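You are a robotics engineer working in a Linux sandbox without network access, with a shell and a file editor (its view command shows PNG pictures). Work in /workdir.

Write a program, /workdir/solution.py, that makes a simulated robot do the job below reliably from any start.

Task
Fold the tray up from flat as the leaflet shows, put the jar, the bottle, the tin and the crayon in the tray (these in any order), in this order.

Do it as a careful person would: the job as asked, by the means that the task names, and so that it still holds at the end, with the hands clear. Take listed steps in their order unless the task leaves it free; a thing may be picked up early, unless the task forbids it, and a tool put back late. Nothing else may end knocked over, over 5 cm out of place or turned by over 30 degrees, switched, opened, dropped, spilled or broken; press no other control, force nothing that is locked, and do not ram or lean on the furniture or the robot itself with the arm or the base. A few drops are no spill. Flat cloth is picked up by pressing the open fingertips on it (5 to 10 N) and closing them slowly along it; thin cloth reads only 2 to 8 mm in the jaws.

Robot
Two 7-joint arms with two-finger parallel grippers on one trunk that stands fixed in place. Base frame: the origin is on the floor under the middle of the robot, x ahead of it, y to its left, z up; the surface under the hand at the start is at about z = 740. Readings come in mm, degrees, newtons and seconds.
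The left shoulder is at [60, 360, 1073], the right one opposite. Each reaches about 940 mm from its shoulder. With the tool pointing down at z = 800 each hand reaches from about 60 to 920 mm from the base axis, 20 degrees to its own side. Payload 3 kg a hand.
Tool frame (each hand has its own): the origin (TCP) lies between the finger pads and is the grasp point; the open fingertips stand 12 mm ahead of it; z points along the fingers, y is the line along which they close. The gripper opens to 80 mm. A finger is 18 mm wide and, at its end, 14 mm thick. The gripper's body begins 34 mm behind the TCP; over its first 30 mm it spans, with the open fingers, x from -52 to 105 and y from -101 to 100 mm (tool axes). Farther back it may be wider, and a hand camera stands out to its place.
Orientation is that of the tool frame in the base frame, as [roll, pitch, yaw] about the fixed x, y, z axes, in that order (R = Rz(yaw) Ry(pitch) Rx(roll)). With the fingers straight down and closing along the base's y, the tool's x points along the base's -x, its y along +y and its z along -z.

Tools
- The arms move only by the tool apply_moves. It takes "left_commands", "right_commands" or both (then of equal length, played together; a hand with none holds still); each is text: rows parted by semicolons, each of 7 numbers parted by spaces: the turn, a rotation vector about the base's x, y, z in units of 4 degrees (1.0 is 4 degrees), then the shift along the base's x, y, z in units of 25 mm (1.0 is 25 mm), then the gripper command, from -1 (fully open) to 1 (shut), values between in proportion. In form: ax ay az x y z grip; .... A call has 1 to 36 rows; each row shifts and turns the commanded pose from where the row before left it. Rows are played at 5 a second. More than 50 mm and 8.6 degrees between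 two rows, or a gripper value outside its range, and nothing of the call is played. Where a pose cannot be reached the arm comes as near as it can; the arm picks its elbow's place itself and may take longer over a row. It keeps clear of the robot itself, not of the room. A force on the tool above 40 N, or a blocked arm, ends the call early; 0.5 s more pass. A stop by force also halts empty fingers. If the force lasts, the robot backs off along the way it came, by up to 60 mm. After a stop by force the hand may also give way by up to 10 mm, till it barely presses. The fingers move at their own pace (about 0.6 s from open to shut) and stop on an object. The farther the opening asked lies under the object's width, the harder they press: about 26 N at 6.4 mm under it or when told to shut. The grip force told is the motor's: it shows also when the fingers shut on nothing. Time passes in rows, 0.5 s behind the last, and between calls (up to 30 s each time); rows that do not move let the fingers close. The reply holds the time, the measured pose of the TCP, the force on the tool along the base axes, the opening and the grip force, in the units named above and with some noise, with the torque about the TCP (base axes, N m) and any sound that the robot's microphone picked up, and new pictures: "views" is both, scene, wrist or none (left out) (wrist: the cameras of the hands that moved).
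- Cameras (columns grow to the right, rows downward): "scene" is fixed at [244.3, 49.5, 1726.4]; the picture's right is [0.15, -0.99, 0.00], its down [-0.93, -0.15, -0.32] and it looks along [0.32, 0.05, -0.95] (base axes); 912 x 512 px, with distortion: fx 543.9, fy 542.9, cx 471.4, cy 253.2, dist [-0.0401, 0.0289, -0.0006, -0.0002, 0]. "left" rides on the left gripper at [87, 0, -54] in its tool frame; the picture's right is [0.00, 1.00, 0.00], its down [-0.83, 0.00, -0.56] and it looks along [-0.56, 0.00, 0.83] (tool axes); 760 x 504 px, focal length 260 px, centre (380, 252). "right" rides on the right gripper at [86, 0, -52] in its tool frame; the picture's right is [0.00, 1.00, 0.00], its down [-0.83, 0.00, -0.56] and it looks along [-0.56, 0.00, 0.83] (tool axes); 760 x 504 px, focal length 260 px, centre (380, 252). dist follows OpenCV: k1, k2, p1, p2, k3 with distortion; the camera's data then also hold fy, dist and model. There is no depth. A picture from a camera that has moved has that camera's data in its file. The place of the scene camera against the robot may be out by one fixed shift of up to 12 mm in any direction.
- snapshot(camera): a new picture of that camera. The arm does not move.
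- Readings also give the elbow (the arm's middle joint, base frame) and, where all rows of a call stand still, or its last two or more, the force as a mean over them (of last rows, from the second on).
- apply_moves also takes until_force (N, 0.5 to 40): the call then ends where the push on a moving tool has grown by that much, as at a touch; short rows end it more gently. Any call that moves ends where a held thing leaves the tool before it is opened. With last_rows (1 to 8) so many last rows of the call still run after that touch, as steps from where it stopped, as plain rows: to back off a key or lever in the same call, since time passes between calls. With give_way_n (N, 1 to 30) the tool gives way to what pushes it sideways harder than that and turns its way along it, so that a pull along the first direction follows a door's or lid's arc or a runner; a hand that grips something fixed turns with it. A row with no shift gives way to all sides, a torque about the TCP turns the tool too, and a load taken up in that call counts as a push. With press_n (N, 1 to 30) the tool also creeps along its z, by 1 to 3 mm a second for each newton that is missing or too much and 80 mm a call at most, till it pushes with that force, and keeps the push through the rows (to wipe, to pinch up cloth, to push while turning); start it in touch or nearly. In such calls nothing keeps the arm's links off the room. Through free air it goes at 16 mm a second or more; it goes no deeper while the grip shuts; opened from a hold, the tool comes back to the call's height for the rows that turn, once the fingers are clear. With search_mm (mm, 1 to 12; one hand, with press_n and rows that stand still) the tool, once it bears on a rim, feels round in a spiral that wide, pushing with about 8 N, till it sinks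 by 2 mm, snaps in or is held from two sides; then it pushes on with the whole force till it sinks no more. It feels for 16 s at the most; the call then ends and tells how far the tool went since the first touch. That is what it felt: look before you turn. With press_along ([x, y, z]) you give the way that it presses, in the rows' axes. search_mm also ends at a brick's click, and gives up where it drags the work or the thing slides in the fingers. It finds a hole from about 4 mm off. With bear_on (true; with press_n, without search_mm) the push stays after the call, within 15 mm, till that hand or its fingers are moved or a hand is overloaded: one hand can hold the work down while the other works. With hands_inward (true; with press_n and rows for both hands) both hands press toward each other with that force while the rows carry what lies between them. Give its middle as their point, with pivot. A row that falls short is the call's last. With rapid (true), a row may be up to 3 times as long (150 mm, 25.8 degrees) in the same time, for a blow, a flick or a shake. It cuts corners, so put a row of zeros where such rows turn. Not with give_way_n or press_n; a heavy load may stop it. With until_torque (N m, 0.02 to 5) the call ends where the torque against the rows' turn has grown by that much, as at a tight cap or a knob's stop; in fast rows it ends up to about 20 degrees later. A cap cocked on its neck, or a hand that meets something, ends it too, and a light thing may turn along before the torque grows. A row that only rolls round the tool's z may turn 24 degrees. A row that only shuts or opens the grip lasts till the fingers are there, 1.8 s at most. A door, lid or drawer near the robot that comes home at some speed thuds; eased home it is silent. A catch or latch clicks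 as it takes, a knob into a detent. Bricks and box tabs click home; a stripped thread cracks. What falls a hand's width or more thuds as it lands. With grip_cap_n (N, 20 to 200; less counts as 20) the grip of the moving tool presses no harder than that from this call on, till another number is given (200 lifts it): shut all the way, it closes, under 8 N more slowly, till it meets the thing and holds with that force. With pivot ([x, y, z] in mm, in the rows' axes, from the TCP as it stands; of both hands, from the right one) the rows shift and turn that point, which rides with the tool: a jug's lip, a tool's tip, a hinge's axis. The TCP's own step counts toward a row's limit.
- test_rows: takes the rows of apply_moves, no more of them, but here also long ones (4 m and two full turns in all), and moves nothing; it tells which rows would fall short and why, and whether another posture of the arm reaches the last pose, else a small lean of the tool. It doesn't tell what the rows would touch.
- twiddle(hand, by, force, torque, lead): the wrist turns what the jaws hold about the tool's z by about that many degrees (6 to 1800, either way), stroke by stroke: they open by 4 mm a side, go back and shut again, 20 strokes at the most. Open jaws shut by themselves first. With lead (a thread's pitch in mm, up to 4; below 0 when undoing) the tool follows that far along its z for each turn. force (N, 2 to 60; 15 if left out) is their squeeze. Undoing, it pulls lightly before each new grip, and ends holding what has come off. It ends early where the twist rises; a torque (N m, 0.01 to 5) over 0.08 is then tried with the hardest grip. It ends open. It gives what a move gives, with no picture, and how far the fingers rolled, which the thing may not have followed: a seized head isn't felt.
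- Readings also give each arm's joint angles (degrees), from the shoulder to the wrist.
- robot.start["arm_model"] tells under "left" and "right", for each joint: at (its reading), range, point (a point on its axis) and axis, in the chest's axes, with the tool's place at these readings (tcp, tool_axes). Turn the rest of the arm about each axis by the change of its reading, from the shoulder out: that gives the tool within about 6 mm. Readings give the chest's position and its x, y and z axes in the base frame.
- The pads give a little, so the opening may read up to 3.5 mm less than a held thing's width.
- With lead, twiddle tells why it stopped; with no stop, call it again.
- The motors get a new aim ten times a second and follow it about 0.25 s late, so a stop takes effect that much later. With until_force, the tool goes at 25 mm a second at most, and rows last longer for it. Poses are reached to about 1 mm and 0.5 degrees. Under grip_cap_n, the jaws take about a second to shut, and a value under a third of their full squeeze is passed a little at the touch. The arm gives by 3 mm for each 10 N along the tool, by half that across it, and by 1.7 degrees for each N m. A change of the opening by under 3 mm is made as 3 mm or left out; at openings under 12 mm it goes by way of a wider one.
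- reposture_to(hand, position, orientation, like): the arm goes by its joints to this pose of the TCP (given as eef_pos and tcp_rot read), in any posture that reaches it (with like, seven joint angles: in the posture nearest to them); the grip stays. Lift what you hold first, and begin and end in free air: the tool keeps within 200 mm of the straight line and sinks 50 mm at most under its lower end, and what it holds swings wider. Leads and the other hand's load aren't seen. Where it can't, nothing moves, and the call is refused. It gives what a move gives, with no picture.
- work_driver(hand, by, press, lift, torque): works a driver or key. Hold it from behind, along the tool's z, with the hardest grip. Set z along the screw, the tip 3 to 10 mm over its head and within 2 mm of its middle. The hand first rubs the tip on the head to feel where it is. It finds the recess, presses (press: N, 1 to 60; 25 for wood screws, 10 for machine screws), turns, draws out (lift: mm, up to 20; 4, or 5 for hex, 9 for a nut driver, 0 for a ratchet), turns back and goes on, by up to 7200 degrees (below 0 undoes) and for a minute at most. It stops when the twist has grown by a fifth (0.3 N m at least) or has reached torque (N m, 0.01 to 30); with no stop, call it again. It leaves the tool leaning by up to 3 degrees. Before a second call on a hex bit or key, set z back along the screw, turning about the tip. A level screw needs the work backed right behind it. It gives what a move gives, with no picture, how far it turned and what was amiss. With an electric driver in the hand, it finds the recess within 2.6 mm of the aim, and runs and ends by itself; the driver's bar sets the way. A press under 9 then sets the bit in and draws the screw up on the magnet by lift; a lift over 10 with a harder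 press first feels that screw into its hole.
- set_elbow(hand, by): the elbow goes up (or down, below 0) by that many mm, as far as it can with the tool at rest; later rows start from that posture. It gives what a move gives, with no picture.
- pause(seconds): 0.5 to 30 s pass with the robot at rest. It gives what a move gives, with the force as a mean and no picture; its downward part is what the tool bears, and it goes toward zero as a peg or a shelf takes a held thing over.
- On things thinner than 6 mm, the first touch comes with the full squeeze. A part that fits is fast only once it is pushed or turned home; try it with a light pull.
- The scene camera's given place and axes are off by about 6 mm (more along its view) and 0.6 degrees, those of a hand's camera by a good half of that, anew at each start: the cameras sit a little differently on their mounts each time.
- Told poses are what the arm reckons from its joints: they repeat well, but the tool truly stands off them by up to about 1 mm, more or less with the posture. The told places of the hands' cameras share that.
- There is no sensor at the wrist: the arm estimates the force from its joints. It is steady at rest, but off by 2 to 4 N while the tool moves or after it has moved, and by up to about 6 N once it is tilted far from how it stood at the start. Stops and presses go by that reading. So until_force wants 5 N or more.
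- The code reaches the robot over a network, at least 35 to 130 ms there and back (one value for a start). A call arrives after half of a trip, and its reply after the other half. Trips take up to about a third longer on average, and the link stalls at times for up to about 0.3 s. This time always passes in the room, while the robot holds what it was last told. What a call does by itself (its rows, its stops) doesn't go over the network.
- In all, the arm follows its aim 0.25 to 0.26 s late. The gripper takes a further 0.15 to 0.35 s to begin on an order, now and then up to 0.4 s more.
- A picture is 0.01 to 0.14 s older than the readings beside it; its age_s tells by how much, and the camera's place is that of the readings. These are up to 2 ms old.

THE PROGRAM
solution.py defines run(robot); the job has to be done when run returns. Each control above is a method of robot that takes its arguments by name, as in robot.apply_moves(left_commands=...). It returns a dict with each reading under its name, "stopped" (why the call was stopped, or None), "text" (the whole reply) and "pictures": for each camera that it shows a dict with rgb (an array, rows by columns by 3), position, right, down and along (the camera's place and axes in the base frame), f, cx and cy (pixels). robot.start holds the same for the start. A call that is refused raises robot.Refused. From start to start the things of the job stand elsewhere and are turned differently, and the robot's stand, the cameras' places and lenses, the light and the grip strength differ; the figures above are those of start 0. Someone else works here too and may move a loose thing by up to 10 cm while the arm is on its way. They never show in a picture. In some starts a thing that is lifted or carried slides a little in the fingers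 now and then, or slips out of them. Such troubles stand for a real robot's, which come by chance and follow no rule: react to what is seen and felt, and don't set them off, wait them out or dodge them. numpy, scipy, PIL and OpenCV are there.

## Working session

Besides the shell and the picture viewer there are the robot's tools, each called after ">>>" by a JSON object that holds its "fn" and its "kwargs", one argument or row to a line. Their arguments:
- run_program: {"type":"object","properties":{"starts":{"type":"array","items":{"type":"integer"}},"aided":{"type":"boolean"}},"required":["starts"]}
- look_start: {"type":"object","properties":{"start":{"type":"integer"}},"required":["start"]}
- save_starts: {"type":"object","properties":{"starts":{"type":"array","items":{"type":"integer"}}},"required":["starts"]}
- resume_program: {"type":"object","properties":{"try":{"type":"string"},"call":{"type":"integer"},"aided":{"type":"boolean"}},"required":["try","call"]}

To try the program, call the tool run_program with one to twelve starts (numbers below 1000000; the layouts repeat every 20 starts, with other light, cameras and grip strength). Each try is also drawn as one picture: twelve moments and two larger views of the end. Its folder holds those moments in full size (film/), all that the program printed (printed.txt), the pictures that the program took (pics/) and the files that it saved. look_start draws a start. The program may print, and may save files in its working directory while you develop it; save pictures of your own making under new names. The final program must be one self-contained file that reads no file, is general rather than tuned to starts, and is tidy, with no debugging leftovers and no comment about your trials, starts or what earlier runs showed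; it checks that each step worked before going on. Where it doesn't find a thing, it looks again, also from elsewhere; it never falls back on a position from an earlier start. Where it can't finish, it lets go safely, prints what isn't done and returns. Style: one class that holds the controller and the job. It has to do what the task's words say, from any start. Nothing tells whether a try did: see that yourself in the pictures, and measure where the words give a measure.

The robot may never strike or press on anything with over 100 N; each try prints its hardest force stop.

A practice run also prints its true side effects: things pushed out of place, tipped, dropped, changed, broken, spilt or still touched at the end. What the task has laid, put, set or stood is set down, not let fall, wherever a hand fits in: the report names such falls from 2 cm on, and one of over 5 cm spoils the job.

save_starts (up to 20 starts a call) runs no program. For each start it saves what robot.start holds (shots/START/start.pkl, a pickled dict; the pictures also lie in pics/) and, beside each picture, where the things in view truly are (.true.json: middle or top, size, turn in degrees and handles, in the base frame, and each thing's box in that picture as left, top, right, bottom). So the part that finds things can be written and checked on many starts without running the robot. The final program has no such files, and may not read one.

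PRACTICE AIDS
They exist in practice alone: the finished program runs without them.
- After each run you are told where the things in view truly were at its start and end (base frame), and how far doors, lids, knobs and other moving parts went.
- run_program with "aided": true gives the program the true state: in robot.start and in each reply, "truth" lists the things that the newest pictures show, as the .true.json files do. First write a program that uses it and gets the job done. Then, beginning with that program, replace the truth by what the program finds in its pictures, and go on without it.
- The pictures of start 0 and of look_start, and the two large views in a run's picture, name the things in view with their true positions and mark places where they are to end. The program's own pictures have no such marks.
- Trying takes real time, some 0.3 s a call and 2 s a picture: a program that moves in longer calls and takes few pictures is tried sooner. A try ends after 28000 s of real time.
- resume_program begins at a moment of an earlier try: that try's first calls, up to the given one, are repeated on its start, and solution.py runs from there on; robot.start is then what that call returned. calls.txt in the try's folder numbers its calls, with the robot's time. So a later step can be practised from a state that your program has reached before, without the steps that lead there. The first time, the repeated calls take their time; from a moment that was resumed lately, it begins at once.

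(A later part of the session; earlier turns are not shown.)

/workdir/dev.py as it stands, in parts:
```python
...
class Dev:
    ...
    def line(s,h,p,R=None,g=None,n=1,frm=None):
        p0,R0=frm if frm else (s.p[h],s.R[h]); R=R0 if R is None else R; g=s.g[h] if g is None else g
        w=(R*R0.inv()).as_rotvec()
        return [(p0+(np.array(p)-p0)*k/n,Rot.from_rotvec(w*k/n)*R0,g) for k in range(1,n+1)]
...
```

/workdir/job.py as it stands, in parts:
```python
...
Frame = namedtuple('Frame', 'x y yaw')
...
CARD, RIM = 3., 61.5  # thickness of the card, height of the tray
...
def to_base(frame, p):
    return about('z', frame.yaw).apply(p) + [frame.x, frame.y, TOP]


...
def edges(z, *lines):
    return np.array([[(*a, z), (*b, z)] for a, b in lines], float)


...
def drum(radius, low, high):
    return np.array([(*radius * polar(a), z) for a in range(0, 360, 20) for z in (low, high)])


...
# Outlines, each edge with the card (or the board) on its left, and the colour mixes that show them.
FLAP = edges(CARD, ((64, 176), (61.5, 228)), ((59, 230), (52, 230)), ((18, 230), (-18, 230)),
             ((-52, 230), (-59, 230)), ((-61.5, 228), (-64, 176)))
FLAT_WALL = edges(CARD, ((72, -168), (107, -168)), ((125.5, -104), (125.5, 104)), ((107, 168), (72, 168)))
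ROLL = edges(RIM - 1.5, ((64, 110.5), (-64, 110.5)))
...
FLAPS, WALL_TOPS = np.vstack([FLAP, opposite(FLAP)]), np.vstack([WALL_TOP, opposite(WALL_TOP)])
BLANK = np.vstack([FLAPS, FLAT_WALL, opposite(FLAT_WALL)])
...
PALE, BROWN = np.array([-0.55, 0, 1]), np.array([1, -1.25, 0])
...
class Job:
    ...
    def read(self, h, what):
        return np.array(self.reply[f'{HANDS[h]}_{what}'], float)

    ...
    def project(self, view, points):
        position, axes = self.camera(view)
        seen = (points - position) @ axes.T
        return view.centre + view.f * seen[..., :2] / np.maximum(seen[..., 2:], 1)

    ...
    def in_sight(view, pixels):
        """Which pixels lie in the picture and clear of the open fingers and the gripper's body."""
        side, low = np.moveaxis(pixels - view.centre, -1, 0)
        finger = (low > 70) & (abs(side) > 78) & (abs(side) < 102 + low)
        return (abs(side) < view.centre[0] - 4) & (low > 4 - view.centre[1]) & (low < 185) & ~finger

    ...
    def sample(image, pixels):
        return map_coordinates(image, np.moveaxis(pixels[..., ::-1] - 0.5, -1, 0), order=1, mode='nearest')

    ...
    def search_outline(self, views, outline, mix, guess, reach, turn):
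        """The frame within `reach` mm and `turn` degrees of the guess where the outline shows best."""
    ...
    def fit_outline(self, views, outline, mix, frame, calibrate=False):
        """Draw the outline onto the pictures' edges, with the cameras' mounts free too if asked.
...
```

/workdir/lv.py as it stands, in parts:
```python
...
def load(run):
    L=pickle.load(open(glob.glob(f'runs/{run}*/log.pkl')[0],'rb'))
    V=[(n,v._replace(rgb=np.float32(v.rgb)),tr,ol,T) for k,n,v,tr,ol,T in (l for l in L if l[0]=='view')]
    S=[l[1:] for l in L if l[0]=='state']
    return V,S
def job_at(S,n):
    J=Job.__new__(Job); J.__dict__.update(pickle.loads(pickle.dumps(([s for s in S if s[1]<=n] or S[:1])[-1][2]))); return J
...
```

```bash
cd /workdir && for r in 040_start2 040_start9 040_start8 040_start13; do echo == $r; cat runs/$r/log.txt | cut -c1-220; done; cat runs/043_start9/printed.txt
```

```text
== 040_start2
  tin v-72 u331 z12 h0 t0 q0.65 err [-0.5  0.5  0. ]
   grasp yaw0 lean[-0. -0.] slant0 span50
   down left0.0 o49.4
  tin v-10 u316 z12 h0 t0 q0.65 err [-0.4  0.3  0. ]
#60 t94 drawing the blank to the edge
  tray v-25 u-1 y-0.0 q1.00 err 0 -0 0.1 
  tray v-61 u0 y0.1 q1.00 err 0 -0 -0.0 
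#77 t127 folding the first long wall
  tray v-61 u0 y0.1 q1.00 err 0 0 -0.0 
   wall 0.0
  tray v-61 u-1 y0.6 q1.00 err -0 0 0.2 F=85 LF=-9 RF=-9
   wall 84.5
#108 t190 turning the blank round
  tray v-139 u2 y179.9 q0.82 err 0 2 0.1 F=86 LF=-9 RF=-9 RB=1
#128 t234 folding the second long wall
  tray v-139 u1 y-0.1 q0.84 err 0 1 0.1 F=86 LF=-9 RF=-9 RB=1
   wall 0.0
  tray v-138 u-0 y0.4 q1.00 err 0 -0 -0.0 F=85 B=86 LF=-9 LB=-10 RF=-9 RB=-10
   wall 85.0
#154 t293 folding the left ears
  tray v-139 u-0 y0.3 q1.00 err 0 -0 -0.0 F=85 B=86 LF=-9 LB=-10 RF=-9 RB=-10
   ear -11.0
  tray v-139 u-1 y0.3 q1.00 err -0 -1 -0.0 F=86 B=83 LF=-9 LB=-10 RF=88 RB=86
   ear 86.0
   ear 88.0
#184 t364 folding the right ears
  tray v-139 u0 y0.4 q1.00 err -0 -0 -0.0 F=86 B=83 LF=-9 LB=-10 RF=88 RB=86
   ear -16.0
  tray v-139 u0 y0.4 q1.00 err -0 0 -0.0 F=85 B=84 LF=87 LB=86 RF=88 RB=86
   ear 84.0
   ear 86.0
#221 t439 closing the left end
  tray v-139 u-0 y0.4 q1.00 err -0 -0 -0.0 F=85 B=84 LF=87 LB=86 RF=88 RB=86
   clicks 2
  tray v-138 u-1 y0.5 q1.00 err 0 -0 -0.2 F=88 B=88 LF=86 LB=85 RF=90 RB=90 Ro=90 Rt=90 Ri=89
#256 t509 closing the right end
  tray v-139 u0 y0.7 q1.00 err -0 1 0.0 F=88 B=88 LF=86 LB=85 RF=90 RB=90 Ro=90 Rt=90 Ri=89
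   clicks 0
  tray v-139 u0 y0.7 q0.04 RETRY RETRY err -1 0 0.0 F=88 B=88 LF=90 LB=90 RF=90 RB=90 Lo=90 Lt=70 Li=109 Ro=90 Rt=90 Ri=89
!! #306 While closing the right end: the tray was not found
!! #321 While closing the right end: the tray was not found
!! #336 While closing the right end: the tray was not found
!! #336 Stopped, as closing the right end did not succeed. Not done: folding the tray, putting the crayon in the tray, putting the tin in the tray, putting the bottle in the tray, putting the jar in the tray.
== 040_start9
  tin v-140 u295 z12 h0 t0 q0.63 err [0.3 0.6 0. ]
   grasp yaw15 lean[-0. -0.] slant0 span50
   down left0.0 o49.1
  tin v-10 u290 z12 h0 t0 q0.63 err [0.  0.7 0. ]
#60 t92 drawing the blank to the edge
  tray v-25 u0 y0.0 q0.99 err 1 -1 -0.2 
  tray v-62 u-0 y-0.0 q1.00 err 0 -1 -0.0 
#77 t122 folding the first long wall
   wall 49.0
  tray v-62 u-0 y0.5 q1.00 err 0 -1 -0.1 F=86 LF=-10 RF=-10
   wall 85.0
#109 t185 turning the blank round
  tray v-62 u-0 y0.5 q1.00 err 0 -1 -0.0 F=86 LF=-10 RF=-10
  tray v-139 u-0 y179.8 q1.00 err 0 -0 -0.2 F=86 LF=-10 RF=-10 RB=1
#129 t226 folding the second long wall
  tray v-139 u-0 y-0.2 q1.00 err 0 -0 -0.2 F=86 LF=-10 RF=-10 RB=1
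   wall 0.0
  tray v-139 u-2 y0.3 q1.00 err -0 -1 -0.2 F=86 B=86 LF=-10 LB=-9 RF=-10 RB=-9
   wall 85.0
#154 t281 folding the left ears
  tray v-139 u-2 y0.4 q1.00 err -0 -1 -0.2 F=86 B=86 LF=-10 LB=-9 RF=-10 RB=-9
   ear -11.0
  tray v-139 u-2 y0.3 q1.00 err 0 -0 -0.0 F=86 B=84 LF=-10 LB=-9 RF=89 RB=87
   ear 86.0
   ear 87.0
#185 t351 folding the right ears
  tray v-139 u-2 y0.3 q1.00 err 1 0 0.0 F=86 B=84 LF=-10 LB=-9 RF=89 RB=87
   ear -14.0
  tray v-139 u-2 y0.2 q1.00 err 1 -0 -0.0 F=86 B=83 LF=88 LB=87 RF=89 RB=87
   ear 85.0
   ear 89.0
#221 t426 closing the left end
  tray v-139 u-3 y0.2 q1.00 err 0 -1 -0.0 F=86 B=83 LF=88 LB=87 RF=89 RB=87
!! #248 While closing the left end: stopped in row 1 (left hand): the force on the tool passed its limit at 40 N (the readings are from after the stop); the commanded pose is now the measured one
  tray v-139 u-3 y0.2 q0.50 RETRY RETRY err -1 0 -0.0 F=86 B=85 LF=88 LB=86 RF=90 RB=90 Ro=90 Rt=70 Ri=109
!! #267 While closing the left end: the tray was not found
!! #282 While closing the left end: the tray was not found
!! #297 While closing the left end: the tray was not found
!! #297 Stopped, as closing the left end did not succeed. Not done: folding the tray, putting the crayon in the tray, putting the tin in the tray, putting the bottle in the tray, putting the jar in the tray.
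== 040_start8
  crayon v-138 u-314 z9 h184 t90 q0.45 err [ 1.8 -0.   0. ]
   grasp yaw4 lean[0. 0.] slant0 span18
   down left0.0 o17.0
  crayon v-9 u-315 z9 h-1 t90 q0.40 err [2.6 0.8 0. ]
  tin v-138 u222 z12 h0 t0 q0.47 err [-1.4 -1.   0. ]
   grasp yaw-15 lean[ 0. -0.] slant0 span50
   down left0.0 o48.5
  tin v-11 u289 z12 h0 t0 q0.55 err [-1.4 -0.9  0. ]
#87 t129 drawing the blank to the edge
  tray v-25 u-0 y0.1 q1.00 err 0 -1 -0.0 
  tray v-63 u-0 y-0.2 q1.00 err 0 -2 0.2 
#104 t162 folding the first long wall
  tray v-63 u-0 y-0.2 q1.00 err 0 -1 0.2 
   wall 47.5
  tray v-63 u-0 y-0.8 q1.00 err 0 -1 0.1 F=85 LF=-9 RF=-9
   wall 84.5
#138 t227 turning the blank round
  tray v-63 u0 y-0.8 q1.00 err 0 -1 0.1 F=85 LF=-9 RF=-9
  tray v-139 u-4 y-179.9 q0.79 err 0 -3 0.0 F=85 LF=-9 LB=1 RF=-9
#158 t270 folding the second long wall
  tray v-139 u-3 y0.1 q0.85 err 0 -3 0.0 F=85 LF=-9 LB=1 RF=-9
   wall 0.0
  tray v-139 u-1 y-0.5 q1.00 err 1 -1 -0.1 F=85 B=86 LF=-9 LB=-10 RF=-9 RB=-10
   wall 85.0
#184 t327 folding the left ears
  tray v-139 u-5 y-0.6 q0.79 err -0 -5 -0.2 F=85 B=86 LF=-9 LB=-10 RF=-9 RB=-10
   ear -11.0
  tray v-139 u-5 y-0.6 q0.79 err -0 -4 -0.2 F=85 B=85 LF=-9 LB=-10 RF=88 RB=88
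   ear 81.0
   ear 81.0
#215 t397 folding the right ears
  tray v-139 u-0 y-0.5 q1.00 err 1 -0 -0.1 F=85 B=85 LF=-9 LB=-10 RF=88 RB=88
   ear -13.0
  tray v-139 u-0 y-0.5 q1.00 err 1 -1 -0.1 F=86 B=82 LF=88 LB=85 RF=88 RB=87
   ear 82.0
   ear 88.0
#252 t468 closing the left end
  tray v-139 u-5 y-0.6 q0.79 err 0 -5 -0.2 F=86 B=82 LF=88 LB=85 RF=88 RB=87
   clicks 0
  tray v-139 u-5 y-0.6 q0.50 RETRY RETRY err -2 5 -0.2 F=86 B=84 LF=87 LB=84 RF=88 RB=87 Lt=1 Li=1 Ro=52 Rt=40 Ri=67
!! #300 While closing the left end: the tray was not found
!! #315 While closing the left end: the tray was not found
!! #330 While closing the left end: the tray was not found
!! #330 Stopped, as closing the left end did not succeed. Not done: folding the tray, putting the crayon in the tray, putting the tin in the tray, putting the bottle in the tray, putting the jar in the tray.
== 040_start13
  crayon v-158 u-232 z9 h194 t90 q0.49 err [1.6 0.5 0. ]
   grasp yaw14 lean[0. 0.] slant0 span18
   down left2.1 o17.2
  crayon v-275 u-290 z-9 h179 t90 q0.56 err [ 0.  -0.5  0. ]
  tin v-144 u361 z7 h90 t38 q0.38 err [-2.  -1.   0.8]
  tin v-144 u361 z7 h90 t37 q0.38 err [-1.6 -0.8  0.7]
   grasp yaw75 lean[-0.2 37.4] slant0 span50
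   down left0.0 o48.8
  tin v130 u316 z12 h0 t0 q0.61 err [-0.4 -0.2  0. ]
#119 t171 drawing the blank to the edge
  tray v-26 u-0 y-0.0 q0.99 err -1 -1 -0.3 
  tray v-64 u-0 y-0.3 q0.99 err -0 -1 -0.1 
#136 t203 folding the first long wall
  tray v-64 u-0 y-0.3 q1.00 err -0 -2 -0.1 
   wall 47.5
  tray v-64 u0 y-0.0 q1.00 err -0 -1 -0.1 F=85 LF=-9 RF=-9
   wall 84.5
#167 t265 turning the blank round
  tray v-64 u0 y-0.1 q1.00 err -0 -1 -0.1 F=85 LF=-9 RF=-9
  tray v-139 u-1 y179.8 q1.00 err -1 -0 -0.2 F=86 LF=-9 RF=-9 RB=1
#188 t307 folding the second long wall
  tray v-140 u-1 y-0.2 q1.00 err -1 -0 -0.2 F=86 LF=-9 RF=-9 RB=1
   wall 0.0
  tray v-139 u-2 y0.3 q1.00 err -0 -1 -0.0 F=85 B=86 LF=-9 LB=-9 RF=-9 RB=-9
   wall 84.5
#213 t364 folding the left ears
  tray v-140 u-2 y0.2 q1.00 err -1 -1 -0.0 F=85 B=86 LF=-9 LB=-9 RF=-9 RB=-9
   ear -11.0
  tray v-140 u-3 y0.2 q1.00 err -1 -2 -0.1 F=84 B=85 LF=-9 LB=-9 RF=86 RB=89
   ear 88.0
   ear 83.0
#244 t436 folding the right ears
  tray v-139 u-2 y0.3 q0.99 err -0 -1 0.0 F=84 B=85 LF=-9 LB=-9 RF=86 RB=89
   ear -12.0
  tray v-140 u-2 y0.3 q0.97 err -1 -0 0.1 F=86 B=83 LF=87 LB=85 RF=86 RB=89
   ear 83.0
   ear 87.0
#281 t512 closing the left end
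  tray v-139 u-2 y0.2 q1.00 err -1 -1 -0.0 F=86 B=83 LF=87 LB=85 RF=86 RB=89
   clicks 2
  tray v-138 u-3 y0.2 q1.00 err -0 -1 -0.1 F=88 B=88 LF=86 LB=84 RF=90 RB=90 Ro=90 Rt=91 Ri=89
#316 t581 closing the right end
  tray v-138 u-3 y0.3 q0.96 err -0 -0 0.0 F=88 B=88 LF=86 LB=84 RF=90 RB=90 Ro=90 Rt=91 Ri=89
   clicks 2
  tray v-137 u-3 y0.3 q1.00 err -0 -0 0.0 F=89 B=89 LF=90 LB=90 RF=90 RB=90 Lo=90 Lt=90 Li=90 Ro=90 Rt=90 Ri=89
#350 t650 setting the tray back on the board
  tray v-138 u-3 y0.2 q1.00 err -1 -1 -0.1 F=89 B=89 LF=90 LB=90 RF=90 RB=90 Lo=90 Lt=90 Li=90 Ro=90 Rt=90 Ri=89
  tray v-95 u-0 y0.2 q1.00 err -0 -1 -0.1 F=89 B=90 LF=90 LB=90 RF=90 RB=90 Lo=90 Lt=90 Li=90 Ro=90 Rt=90 Ri=89
#370 t679 putting the crayon in the tray
  tray v-95 u-0 y0.3 q1.00 err -0 -1 -0.0 F=89 B=90 LF=90 LB=90 RF=90 RB=90 Lo=90 Lt=90 Li=90 Ro=90 Rt=90 Ri=89
  crayon v-275 u-290 z-9 h180 t90 q0.55 err [ 0.4 -0.4  0. ]
   grasp yaw-0 lean[ 0. -0.] slant0 span18
   down left5.1 o17.0
  tray v-94 u0 y0.2 q1.00 err -0 -0 -0.0 F=90 B=90 LF=90 LB=90 RF=90 RB=90 Lo=90 Lt=90 Li=90 Ro=90 Rt=90 Ri=89
#404 t732 putting the tin in the tray
  tray v-94 u0 y0.3 q1.00 err -0 -0 -0.0 F=90 B=90 LF=90 LB=90 RF=90 RB=90 Lo=90 Lt=90 Li=90 Ro=90 Rt=90 Ri=89
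  tin v130 u316 z12 h0 t0 q0.62 err [-0.6 -0.2  0. ]
   grasp yaw0 lean[-0. -0.] slant0 span50
!! #424 While putting the tin in the tray: stopped in row 3 (left hand): the held thing left the tool; the commanded pose is now the measured one
   down left38.1 o0.0
  tray v-94 u0 y0.3 q1.00 err 0 -1 0.0 F=90 B=90 LF=90 LB=90 RF=90 RB=90 Lo=90 Lt=90 Li=90 Ro=90 Rt=90 Ri=89
  tin v125 u349 z12 h0 t0 q0.57 err [-0.1  0.2  0. ]
   grasp yaw15 lean[-0. -0.] slant0 span50
   down left4.1 o49.0
  tray v-94 u1 y0.3 q1.00 err 0 -0 -0.0 F=90 B=90 LF=90 LB=90 RF=90 RB=90 Lo=90 Lt=90 Li=90 Ro=90 Rt=91 Ri=89
#465 t824 putting the bottle in the tray
  tray v-94 u1 y0.3 q1.00 err 0 -0 0.0 F=90 B=90 LF=90 LB=90 RF=90 RB=90 Lo=90 Lt=90 Li=90 Ro=90 Rt=91 Ri=89
  bottle v14 u-344 z26 h0 t0 q0.46 err [-1.8 -1.4  0. ]
   grasp yaw15 lean[-0. -0.] slant0 span33
   down left0.0 o31.5
  tray v-94 u1 y0.3 q1.00 err -0 -1 0.0 F=90 B=90 LF=90 LB=90 RF=90 RB=90 Lo=90 Lt=90 Li=90 Ro=90 Rt=91 Ri=89
#496 t873 putting the jar in the tray
  jar v43 u265 z26 h0 t0 q0.47 err [-0.6 -0.4  0. ]
   grasp yaw0 lean[-0. -0.] slant0 span45
!! #511 While putting the jar in the tray: the jar is no longer where it was
  tray v-94 u1 y0.3 q1.00 err -0 -0 0.0 F=90 B=90 LF=90 LB=90 RF=90 RB=90 Lo=90 Lt=90 Li=90 Ro=90 Rt=91 Ri=89
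  jar v59 u268 z22 h287 t90 q0.53 err [15.   3.1 -3.5]
   grasp yaw-73 lean[-0.  0.] slant0 span45
!! #527 While putting the jar in the tray: the jar is no longer where it was
  tray v-94 u1 y0.3 q1.00 err 0 -1 -0.0 F=90 B=90 LF=90 LB=90 RF=90 RB=90 Lo=90 Lt=90 Li=90 Ro=90 Rt=91 Ri=89
  jar v43 u265 z26 h0 t0 q0.47 err [-1.4 -0.4  0. ]
   grasp yaw0 lean[-0. -0.] slant0 span45
!! #543 While putting the jar in the tray: the jar is no longer where it was
  tray v-94 u1 y0.3 q1.00 err 0 -0 0.0 F=90 B=90 LF=90 LB=90 RF=90 RB=90 Lo=90 Lt=90 Li=90 Ro=90 Rt=91 Ri=89
  jar v59 u263 z22 h79 t90 q0.53 err [15.2 -2.3 -3.5]
   grasp yaw79 lean[-0. -0.] slant0 span45
!! #561 While putting the jar in the tray: the hand met something on its way to the jar
  jar v59 u269 z22 h289 t90 q0.53 err [14.1  3.5 -3.5]
   grasp yaw-71 lean[-0.  0.] slant0 span45
!! #578 While putting the jar in the tray: the jar is no longer where it was
  tray v-94 u1 y0.3 q1.00 err 0 -1 0.0 F=90 B=90 LF=90 LB=90 RF=90 RB=90 Lo=90 Lt=90 Li=90 Ro=90 Rt=91 Ri=89
  jar v42 u264 z26 h0 t0 q0.46 err [-2.5 -0.6  0. ]
   grasp yaw0 lean[-0. -0.] slant0 span45
!! #594 While putting the jar in the tray: the jar is no longer where it was
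  tray v-94 u1 y0.3 q1.00 err 0 -0 -0.0 F=90 B=90 LF=90 LB=90 RF=90 RB=90 Lo=90 Lt=90 Li=90 Ro=90 Rt=91 Ri=89
  jar v59 u269 z22 h288 t90 q0.53 err [14.4  3.3 -3.5]
   grasp yaw-72 lean[-0.  0.] slant0 span45
!! #610 While putting the jar in the tray: the jar is no longer where it was
  tray v-94 u1 y0.3 q1.00 err 0 -0 0.0 F=90 B=90 LF=90 LB=90 RF=90 RB=90 Lo=90 Lt=90 Li=90 Ro=90 Rt=91 Ri=89
!! #616 Stopped, as putting the jar in the tray did not succeed. Not done: putting the jar in the tray.
pinch  at -0.4 104.5 19.9 cmd -0.0 104.8 19.5 F -2 1 -3 o9.0 g40 c0 90.0 70.5 109.6 tab u101.50 z2.94
8.6 9.0/40>9.0/40 9.0/40>9.0/40 9.0/40>9.0/40 9.0/40>9.0/40 9.0/40>9.0/41 9.0/40>9.0/40 9.0/39>9.0/40 9.0/40>9.0/40
       at -0.3 104.8 19.8 cmd -0.0 104.8 19.5 F -2 0 -3 o9.0 g40 c0 90.0 70.4 109.7 tab u101.51 z2.95
9 9.4/3>9.4/3 9.4/3>9.4/2 9.4/3>9.4/3 9.4/3>9.4/3 9.4/6>9.4/6 9.4/6>9.4/5 9.4/4>9.4/4 9.4/5>9.4/5
       at -0.1 105.0 19.4 cmd -0.0 104.8 19.5 F -1 1 -4 o9.4 g5 c0 89.7 76.6 103.7 tab u101.50 z2.26
9.4 9.4/19>9.5/4 9.4/19>9.5/3 9.4/20>9.5/4 9.4/19>9.5/3 9.4/19>9.5/4 9.4/18>9.5/3 9.4/19>9.5/4 9.4/19>9.5/3
       at -0.6 105.1 19.4 cmd -0.0 104.8 19.5 F -2 2 -4 o9.5 g3 c0 89.7 79.9 100.5 tab u101.52 z1.86
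Traceback (most recent call last):
  File "solution.py", line 18, in run
    restore(j,run,n); j.find_tray(h,80*h); j.roll_end(h)
                                           ~~~~~~~~~~^^^
  File "/workdir/job.py", line 968, in roll_end
    self.latch(h)
    ~~~~~~~~~~^^^
  File "solution.py", line 13, in latch
    s.grip(h,0); o=s.grip(h,w); g=s.read(h,'grasp_force'); s.dwell(h,1.6)
    ~~~~~~^^^^^
  File "/workdir/job.py", line 213, in grip
    self.play({h: [self.pose[h]._replace(width=width)]})
    ~~~~~~~~~^^^^^^^^^^^^^^^^^^^^^^^^^^^^^^^^^^^^^^^^^^^
  File "/workdir/job.py", line 191, in play
    raise RuntimeError(stop or 'an arm fell short')
RuntimeError: stopped in row 1 (left hand): the held thing left the tool; the commanded pose is now the measured one
```

```bash
cd /workdir && FULL=1 R=380 COLS=2 python3 lv.py 040_start8 257,290 1.0 && cp tmp/m.jpg tmp/m1.jpg; FULL=1 R=380 COLS=2 python3 lv.py 040_start2 261,295 1.0; python3 -c "
import cv2,numpy as np
cv2.imwrite('/workdir/tmp/m.jpg',np.vstack([cv2.imread('/workdir/tmp/m1.jpg'),cv2.imread('/workdir/tmp/m.jpg')]))"
```

```text
[4, 6, 10, 12, 15, 18, 22, 25, 30, 32, 36, 39, 42, 57, 60, 64, 67, 70, 84, 87, 91, 103, 108, 131, 136, 138, 142, 157, 162, 183, 188, 214, 219, 245, 250, 252, 256, 289, 294, 299, 304, 309, 314, 319, 324, 329]
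[4, 6, 10, 12, 15, 18, 22, 25, 30, 32, 36, 39, 42, 57, 60, 64, 76, 81, 101, 106, 108, 112, 127, 132, 153, 158, 183, 188, 214, 219, 221, 225, 255, 260, 295, 300, 305, 310, 315, 320, 325, 330, 335]
```

View /workdir/tmp/m.jpg

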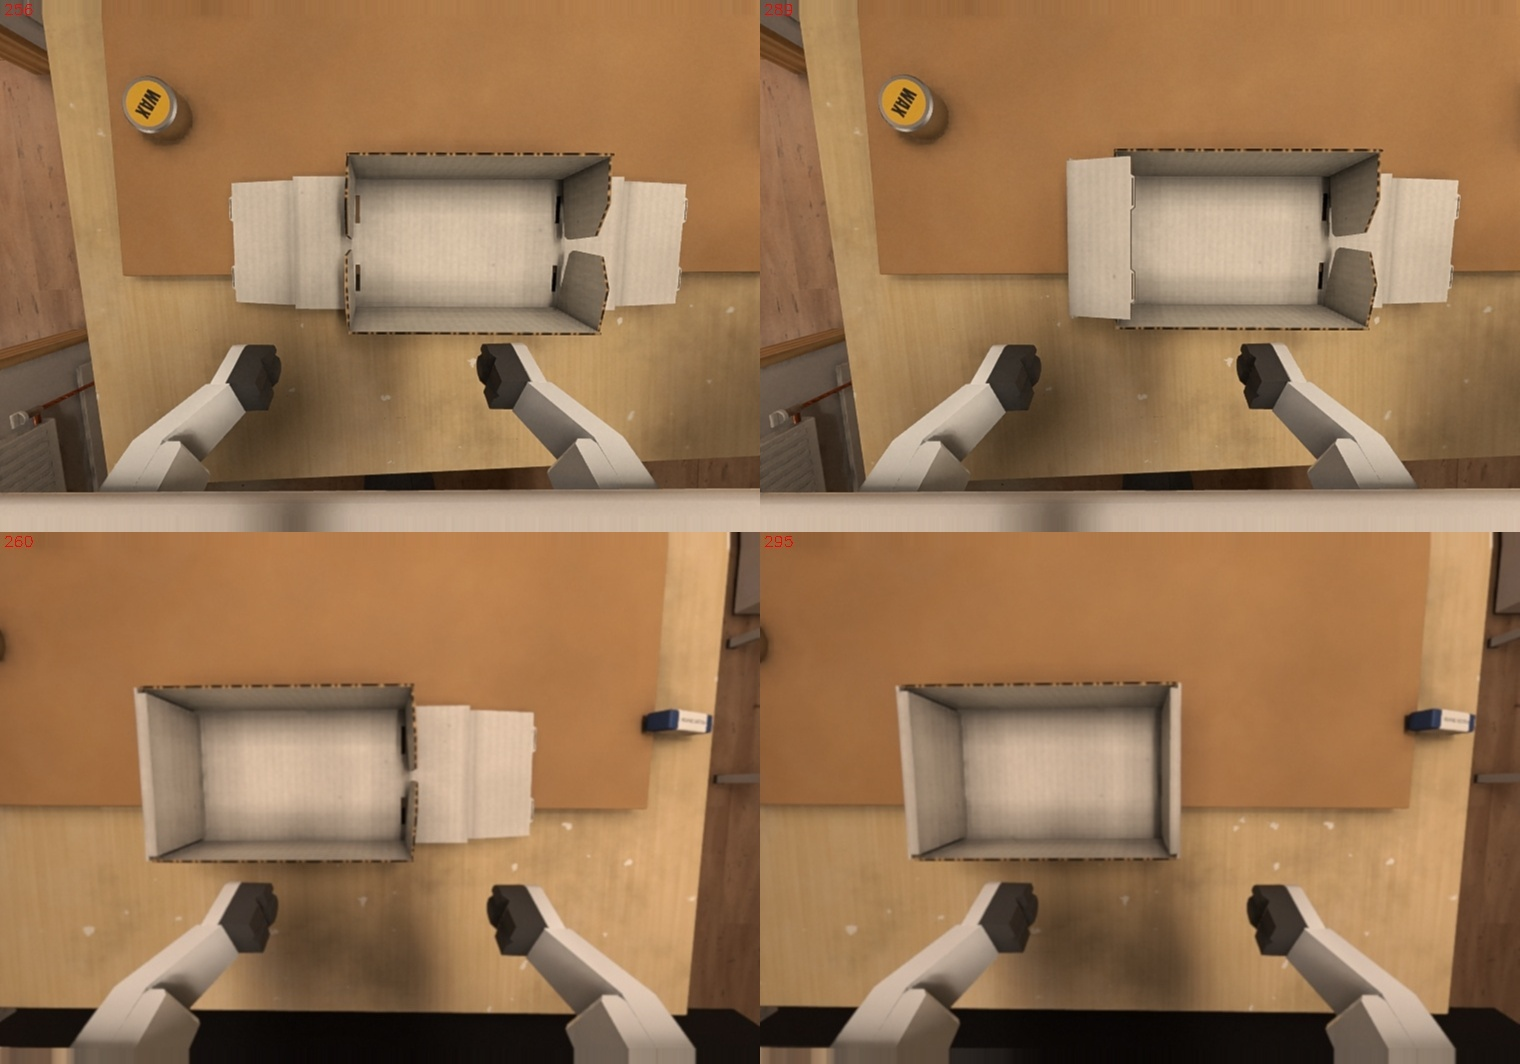

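```bash
cd /workdir && cat > t6.py <<'EOF'
from lv import *
import job
def truth_frame(T,tr):
    e=[np.array(T[n]['pivot'][:2]) for n in ('tray left outer wall','tray right outer wall')]
    d=e[0]-e[1]; c=(e[0]+e[1])/2; yaw=np.degrees(np.arctan2(d[1],d[0]))-90
    return Frame(*c,tr.yaw+(yaw-tr.yaw+90)%180-90)
if __name__=='__main__':
  for run in ['039_start0','039_start26','040_start2','040_start7','040_start8','040_start9','040_start13']:
    V,S=load(run); out=[]
    for n,v,tr,ol,T in V:
        if len(ol)<6 or n<60 or np.hypot(*(v.position[:2]-tr[:2]))>100 or abs(v.axes[2,2])<0.98: continue
        if not np.array_equal(ol,FLAPS): continue
        J=job_at(S,n); f=truth_frame(T,tr)
        img=cv2.GaussianBlur(v.rgb@PALE,(0,0),0.7); r=[]
        for h in (1,-1):
            us=np.arange(95,105,0.1)
            prof=np.array([J.sample(img,J.project(v,to_base(f,[(s*vv,h*u,3) for s in (1,-1) for vv in (28,35,42)]))).mean() for u in us])
            r.append(us[np.argmin(np.gradient(prof))])
        out.append('%.1f/%.1f'%tuple(r))
    print(run,*out)
EOF
python3 t6.py
```

```text
039_start0 100.0/100.2 100.0/100.2 99.8/100.3 100.6/99.4 99.5/100.7 99.9/99.8 99.6/100.3 99.5/100.2 100.4/99.5 100.2/101.0 99.4/100.4
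039_start26 100.0/100.4 99.1/101.0 99.0/100.9 100.6/99.5 99.5/100.6 99.7/100.6 99.3/100.8 99.2/101.1 99.0/101.1 99.2/100.7 98.9/100.9
040_start2 99.7/99.9 99.6/100.6 99.3/100.7 100.2/99.9 99.9/100.2 99.8/100.4 99.3/100.5 99.0/100.4 101.1/100.3 100.5/100.5 99.3/100.5
040_start7 100.4/99.8 100.1/100.0 100.3/99.6 99.9/100.6 100.4/99.8 100.4/99.7 100.0/100.1 99.8/100.2 102.1/98.5 102.0/98.7 100.3/100.0
040_start8 98.9/100.9 98.9/101.4 99.2/101.3 101.3/98.8 99.0/100.8 99.1/100.9 97.6/103.1 97.8/103.1 99.4/100.6 99.5/101.1 97.6/103.3 95.0/103.4 95.0/103.7 104.9/103.8 95.5/103.1 95.5/103.2 95.0/103.2 95.7/103.0 95.6/103.6 95.0/103.3
040_start9 100.0/99.9 99.5/100.2 99.7/100.1 100.0/99.9 99.9/99.9 99.5/100.2 99.4/100.6 99.4/100.5 100.0/99.8 100.0/99.9 99.4/100.5 98.2/100.4 96.8/100.7 98.4/100.1 98.0/100.3 96.1/100.4 98.3/100.0 98.5/99.8 96.7/100.2 98.0/100.3
040_start13 99.0/100.6 99.3/100.6 99.1/100.4 100.7/99.2 99.0/100.7 99.5/100.4 99.3/100.7 98.8/100.9 99.3/100.7 99.3/102.2 98.8/101.3
```

```bash
cd /workdir && python3 - <<'EOF'
import re
s=open('job.py').read()

s=s.replace("""FLAP = edges(CARD, ((64, 176), (61.5, 228)), ((59, 230), (52, 230)), ((18, 230), (-18, 230)),
             ((-52, 230), (-59, 230)), ((-61.5, 228), (-64, 176)))
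""","""SLOTS = edges(CARD, ((46, 100), (26, 100)), ((-26, 100), (-46, 100)))
FLAP = edges(CARD, ((64, 176), (61.5, 228)), ((59, 230), (52, 230)), ((18, 230), (-18, 230)),
             ((-52, 230), (-59, 230)), ((-61.5, 228), (-64, 176)))
""")
open('job.py','w').write(s)
EOF
cat > t7.py <<'EOF'
from lv import *
from t6 import truth_frame
import job
FL=np.vstack([FLAP,SLOTS,SLOTS]) 
def ol_for(T,run,n):
    st={}
    for h,nm in ((1,'right'),(-1,'left')):
        a=[T.get(f'tray {nm} {k}',{}).get('now',0) for k in ('outer wall','wall top','inner wall')]
        st[h]='flat' if a[0]<10 else 'shut' if abs(a[1]-90)<5 else 'bent'
    o=[{'flat':FL,'shut':ROLL,'bent':ROLL[:0]}[st[h]]*[h,h,1] for h in st]
    if 'flat' not in st.values(): o.append(WALL_TOPS)
    return np.vstack(o),st[1][0]+st[-1][0]
for run in ['039_start0','039_start26','040_start2','040_start7','040_start8','040_start9','040_start13']:
    V,S=load(run); out=[]
    for n,v,tr,ol,T in V:
        if n<60 or np.hypot(*(v.position[:2]-tr[:2]))>100 or abs(v.axes[2,2])<0.98 or len(ol)==len(BLANK) or n>345: continue
        J=job_at(S,n); f=truth_frame(T,tr); o,tag=ol_for(T,run,n)
        if v.position[2]>1010: continue
        g=J.search_outline([v],o,PALE,tr,28,8); r,q=J.fit_outline([v],o,PALE,g)
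        out.append('%s%d:%.1f,%.1f,%.1f q%.1f'%(tag,n,r.x-f.x,r.y-f.y,r.yaw-f.yaw,q))
    print(run,*out,sep=' | ')
EOF
python3 t7.py
```

```text
039_start0
039_start26
040_start2
040_start7
040_start8
040_start9
040_start13
```

```bash
cd /workdir && FULL=1 R=150 LAY=1 COLS=6 python3 lv.py 040_start13 505,508,511,520,523,526 1.0
```

```text
[4, 6, 10, 12, 15, 18, 22, 25, 30, 32, 36, 39, 42, 59, 62, 67, 70, 73, 77, 80, 83, 88, 91, 95, 98, 101, 116, 119, 123, 135, 140, 160, 165, 167, 171, 187, 192, 212, 217, 243, 248, 274, 279, 281, 285, 315, 320, 349, 354, 369, 374, 379, 382, 385, 403, 408, 413, 416, 419, 435, 440, 443, 446, 464, 469, 474, 477, 480, 495, 500, 505, 508, 511, 516, 521, 524, 527, 532, 537, 540, 543, 548, 553, 556, 559, 567, 572, 575, 578, 583, 588, 591, 594, 599, 604, 607, 610, 615]
```

View /workdir/tmp/m.jpg

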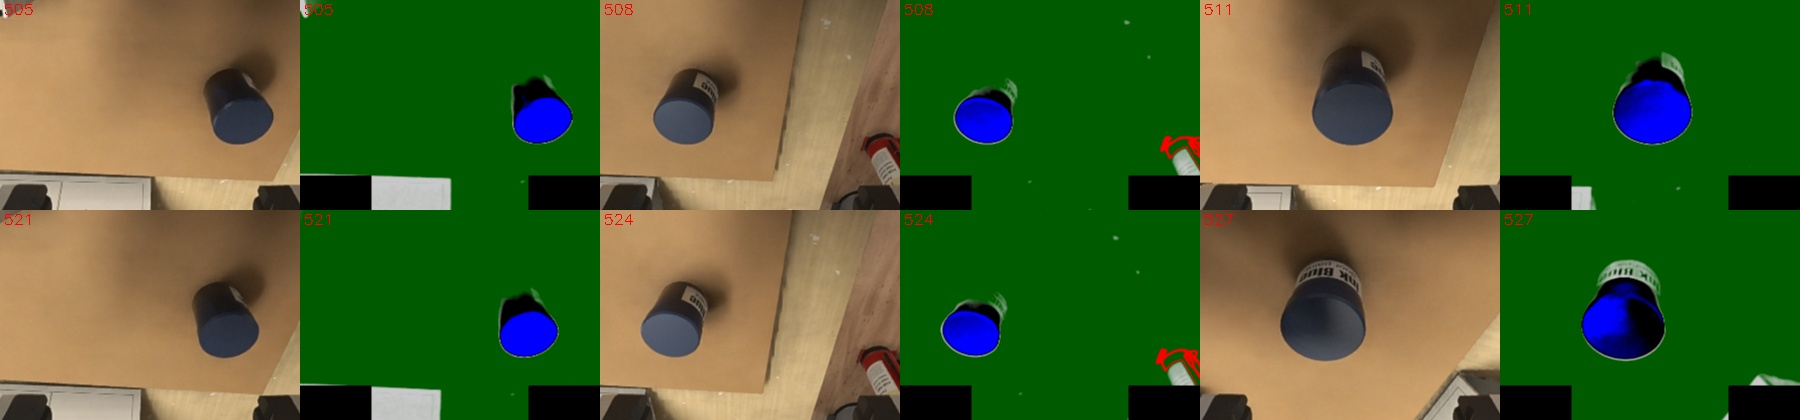

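```bash
cd /workdir && cat t4.py; python3 - <<'EOF'
from lv import *
V,S=load('040_start13')
n,v,tr,ol,T=V[10]; print(T['jar'],T['tin'],T['crayon'],T['bottle'])
for n,v,tr,ol,T in V[12:40:3]: print(n,v.position-np.r_[tr[:2],758],v.axes[2],len(ol),len(BLANK))
EOF
```

```text
import pickle,time,sys
from job import *
np.set_printoptions(precision=1,suppress=True,linewidth=200)
for st in (22,26,27,33):
    V,T=pickle.load(open(f'runs/038_start{st}/views.pkl','rb'))
    J=Job.__new__(Job); J.mount={h:np.zeros(6) for h in HANDS}; J.gain={}
    views=lambda I:[J.view_of(V[i][1],V[i][2]) for i in I]
    f=J.search_outline(views((0,1)),BLANK,PALE,Frame(680,0,0),280,30)
    I=(0,1,2,12,10,11,20,21)
    J.tray,q=J.fit_outline(views(I),BLANK,PALE,f,True)
    J.board,q2=J.fit_outline(views((11,21)),BOARD,BROWN,J.search_outline(views((11,21)),BOARD,BROWN,J.tray,120,20))
    J.balance(views((11,21))); print(st,'%.2f %.2f'%(q,q2),to_frame(J.tray,[*J.board[:2],0]),J.wall_angle(views([11])[0],-1),J.wall_angle(views([11])[0],1))
    for n in THINGS:
        c=np.array(T[n]['centre'],float); print('  ',n,'yaw',T[n]['yaw'],'tilt',T[n]['tilt'],end=' ')
        for vs,r in ((views(I),700),([J.view_of(v[1],v[2]) for v in V if v[0]==n],120)):
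            t=time.time(); l=J.match(n,vs,c,r)
            print('|',np.array(l)-np.r_[c,0,0] if l else None,*['%.2f'%s for s,_ in J.note[:4]],'%.1fs'%(time.time()-t),end=' ')
        print()
{'name': 'jar', 'centre': [678.0, 395.0, 784.0], 'size': [45.0, 45.0, 52.0], 'yaw': -171.0, 'tilt': 0, 'foot_top_z': [758.0, 809.0]} {'name': 'tin', 'centre': [494.0, 496.0, 764.0], 'size': [50.0, 50.0, 24.0], 'yaw': 81.0, 'tilt': 41, 'foot_top_z': [737.0, 791.0]} {'name': 'crayon', 'centre': [463.0, -98.0, 767.0], 'size': [70.0, 18.0, 18.0], 'yaw': 13.0, 'tilt': 0, 'foot_top_z': [758.0, 776.0]} {'name': 'bottle', 'centre': [636.0, -212.0, 784.0], 'size': [33.0, 33.0, 52.0], 'yaw': 142.0, 'tilt': 0, 'foot_top_z': [758.0, 810.0]}
42 [-223.12806749 -249.3913605   152.2       ] [ 0.5462  0.1277 -0.8279] 16 16
67 [-131.42806749  443.6086395   256.3       ] [ 0.5636 -0.0172 -0.8259] 16 16
77 [-151.72806749 -436.9913605   254.9       ] [ 0.5648 -0.0152 -0.8251] 16 16
88 [-226.92806749  265.2086395   207.2       ] [ 0.5356  0.1642 -0.8283] 16 16
98 [-263.92806749  378.6086395   207.1       ] [ 0.5355  0.1643 -0.8284] 16 16
119 [ 13.67193251 355.4086395  206.8       ] [ 0.5552  0.0637 -0.8293] 16 16
140 [ -3.29332274   0.38054709 271.1       ] [-0.0729 -0.0015 -0.9973] 10 16
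167 [-206.20993236 -346.01747125  305.2       ] [ 0.5622 -0.0143 -0.8269] 10 16
192 [-3.94078310e+00  2.33206787e-01  2.71200000e+02] [-0.0712 -0.0022 -0.9975] 10 16
243 [ -1.62905226  79.64837389 270.7       ] [-0.0761  0.0023 -0.9971] 10 16
```

```bash
cd /workdir && sed -i 's/v.position\[2\]>1010/v.position[2]>1040/' t7.py && python3 t7.py
```

```text
039_start0 | ff109:-0.3,-0.1,0.1 q1.0 | ff130:-0.4,-0.1,-0.2 q1.0 | ff141:-0.8,-0.3,-0.2 q1.0 | ff156:-0.2,-0.5,-0.0 q1.0 | ff161:-0.4,-0.5,-0.0 q0.9 | ff181:-0.4,-0.0,0.2 q1.0 | ff186:-0.7,-0.3,0.2 q1.0 | ff212:-1.1,-0.2,0.1 q1.0 | ff217:-0.8,0.0,0.0 q1.0 | ff242:-0.4,-0.1,-0.2 q1.0 | ff253:-0.7,-0.4,-0.2 q1.0 | sf283:-0.6,-0.7,0.1 q1.0 | sf288:0.0,-0.2,-0.0 q1.0 | ss321:0.4,0.0,-0.2 q1.0 | ss326:0.0,-0.2,-0.1 q1.0 | ss341:-0.1,-0.2,0.0 q1.0
039_start26 | ff150:0.7,-0.4,0.1 q1.0 | ff172:0.8,-0.9,0.2 q1.0 | ff183:1.0,-0.9,0.2 q1.0 | ff198:1.0,-0.6,0.2 q0.9 | ff203:1.0,-0.6,0.2 q1.0 | ff225:0.9,-0.5,-0.1 q1.0 | ff230:1.0,-0.9,-0.1 q1.0 | ff256:1.2,-1.0,0.1 q1.0 | ff261:0.9,-1.1,0.2 q1.0 | ff286:0.5,-0.6,-0.1 q1.0 | ff297:0.5,-0.8,-0.1 q1.0 | sf329:1.4,-0.9,0.2 q1.0 | sf334:0.9,-0.7,0.2 q1.0
040_start2 | ff81:0.2,-0.1,-0.0 q1.0 | ff101:0.3,-0.4,0.2 q1.0 | ff112:0.5,-0.6,0.2 q1.0 | ff127:-0.1,-0.2,0.1 q0.9 | ff132:-0.3,-0.3,0.1 q1.0 | ff153:0.5,-0.4,-0.0 q1.0 | ff158:0.5,-0.6,-0.0 q1.0 | ff183:0.2,-0.6,-0.0 q1.0 | ff188:0.4,0.4,-0.0 q1.0 | ff214:0.0,0.2,-0.0 q1.0 | ff225:0.0,-0.5,-0.0 q1.0 | sf255:0.2,-1.0,-0.1 q1.0 | sf260:0.5,0.2,-0.2 q1.0 | sb295:1.5,0.7,-0.0 q0.6 | sb310:1.5,0.7,-0.0 q0.6 | sb325:1.5,1.0,-0.0 q0.6
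040_start7 | ff81:-0.2,0.3,0.2 q1.0 | ff102:-0.1,0.1,-0.2 q1.0 | ff113:-0.3,0.2,-0.2 q1.0 | ff128:-0.6,0.5,-0.0 q1.0 | ff133:-0.5,0.4,-0.1 q1.0 | ff154:0.2,0.4,-0.1 q1.0 | ff159:-0.0,0.0,-0.1 q1.0 | ff185:-0.0,-0.3,-0.1 q1.0 | ff190:-0.2,1.5,-0.2 q1.0 | ff216:-0.6,1.5,-0.1 q1.0 | ff227:-0.2,0.2,-0.1 q1.0 | sf256:0.1,-0.3,-0.3 q1.0 | sf261:0.0,1.1,-0.3 q1.0 | ss293:-0.0,1.6,-0.3 q1.0 | ss298:-0.1,0.1,-0.2 q1.0 | ss313:0.4,0.5,-0.2 q1.0 | ss318:0.3,0.4,-0.2 q1.0 | ss345:0.3,0.4,-0.2 q1.0
040_start8 | ff108:0.3,-1.0,0.2 q1.0 | ff131:0.3,-1.5,0.1 q1.0 | ff142:0.4,-1.2,0.1 q1.0 | ff157:0.2,-1.3,0.0 q1.0 | ff162:0.5,-1.0,0.0 q1.0 | ff183:0.6,-1.0,-0.1 q1.0 | ff188:0.1,-2.8,-0.2 q0.9 | ff214:-0.0,-2.6,-0.2 q0.9 | ff219:0.7,-0.7,-0.1 q1.0 | ff245:0.8,-0.8,-0.1 q1.0 | ff256:0.2,-2.7,-0.2 q0.9 | bf289:0.2,-3.8,-0.1 q0.7 | bf304:0.2,-3.4,-0.1 q0.7 | bf319:0.2,-3.2,-0.1 q0.7
040_start9 | ff81:0.2,-0.1,-0.0 q1.0 | ff102:0.4,-0.5,-0.1 q1.0 | ff113:0.4,-0.3,-0.0 q1.0 | ff128:0.3,0.0,-0.2 q1.0 | ff133:0.2,0.0,-0.2 q1.0 | ff153:-0.2,-0.5,-0.2 q1.0 | ff158:-0.2,-0.5,-0.2 q1.0 | ff184:-0.0,-0.7,-0.0 q1.0 | ff189:0.4,-0.0,0.0 q1.0 | ff214:0.2,-0.1,-0.0 q1.0 | ff225:-0.0,-0.7,-0.0 q1.0 | bf256:-1.2,-0.7,0.3 q1.0 | bf271:0.5,-0.8,-0.2 q1.0 | bf286:0.7,-0.6,-0.3 q1.0
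040_start13 | ff140:-0.2,-0.9,-0.1 q1.0 | ff160:-0.7,-0.8,-0.1 q1.0 | ff171:-0.8,-1.0,-0.1 q1.0 | ff187:-0.1,-0.7,-0.2 q1.0 | ff192:-0.2,-0.8,-0.2 q1.0 | ff212:-0.4,-0.5,-0.0 q1.0 | ff217:-0.7,-0.8,-0.0 q1.0 | ff243:-0.9,-1.0,-0.1 q1.0 | ff248:-0.5,-0.5,0.0 q1.0 | ff274:-0.8,-1.0,0.0 q1.0 | ff285:-0.6,-1.4,-0.0 q1.0 | sf315:-0.4,-1.1,-0.1 q1.0 | sf320:-0.3,-0.5,0.0 q1.0
```

```bash
cd /workdir && cat > t8.py <<'EOF'
from lv import *
import matplotlib; matplotlib.use('Agg')
EOF
python3 t8.py; cat > t8.py <<'EOF'
from lv import *
runs=['039_start0','039_start26','040_start2','040_start7','040_start8','040_start9','040_start13']
tiles=[]
for run in runs:
    V,S=load(run); J=job_at(S,100); H={k:np.zeros((250,250)) for k in 'jbt'}
    T0=V[8][4]
    for n,v,tr,ol,T in V:
        red,green,blue=np.log(cv2.GaussianBlur(v.rgb,(0,0),0.9)*J.gain[v.hand]+6).transpose(2,0,1)
        cold=blue-red; seen=J.in_sight(v,np.indices(cold.shape)[::-1].transpose(1,2,0)); dk=np.percentile(red[seen],70)-red
        def mask(P):
            m=np.zeros(cold.shape,np.uint8); px=J.project(v,P)
            if abs(px).max()>3000: return m>0
            cv2.fillConvexPoly(m,np.int32(cv2.convexHull(np.float32(px-0.5))),1); return (m>0)&seen
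        t=T.get('jar')
        if not t or n>330 and run!='040_start13': continue
        c=np.array(t['centre'])
        if np.linalg.norm(c-v.position)>420: continue
        if t['tilt']<5:
            a=mask(drum(20,-24,24)+c); b=mask(drum(60,-26,-26)+c)&~mask(drum(27,-28,30)+c)
            for k,m in (('j',a),('b',b)):
                H[k]+=np.histogram2d(dk[m],cold[m],250,[[-0.5,2.5],[-1.8,1.2]])[0]
        m=mask(to_base(tr,[(x,y,z) for x in (-60,60) for y in (-95,95) for z in (3,55)]))
        if n>200: H['t']+=np.histogram2d(dk[m],cold[m],250,[[-0.5,2.5],[-1.8,1.2]])[0]
    im=np.stack([np.log1p(H[k])/max(np.log1p(H[k]).max(),1) for k in 'jtb'],-1)**0.6*255
    im=cv2.resize(np.uint8(im),None,fx=1.8,fy=1.8)
    P=lambda c,d:(int((c+1.8)*150),int((d+0.5)*150))
    for c in np.arange(-1.5,1.1,0.5): cv2.line(im,P(c,-0.5),P(c,2.5),(60,60,60))
    for d in np.arange(0,2.5,0.5): cv2.line(im,P(-1.8,d),P(1.2,d),(60,60,60))
    cv2.line(im,P(0.3,0),P(0.3-1,2.5),(255,255,255)); cv2.putText(im,run,(5,15),0,0.5,(255,255,255))
    tiles.append(im)
tiles.append(tiles[0]*0)
cv2.imwrite('tmp/m.jpg',np.vstack([np.hstack(tiles[:4]),np.hstack(tiles[4:])]))
EOF
python3 t8.py
```

```text
Traceback (most recent call last):
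  File "/workdir/t8.py", line 2, in <module>
    import matplotlib; matplotlib.use('Agg')
    ^^^^^^^^^^^^^^^^^
ModuleNotFoundError: No module named 'matplotlib'
```

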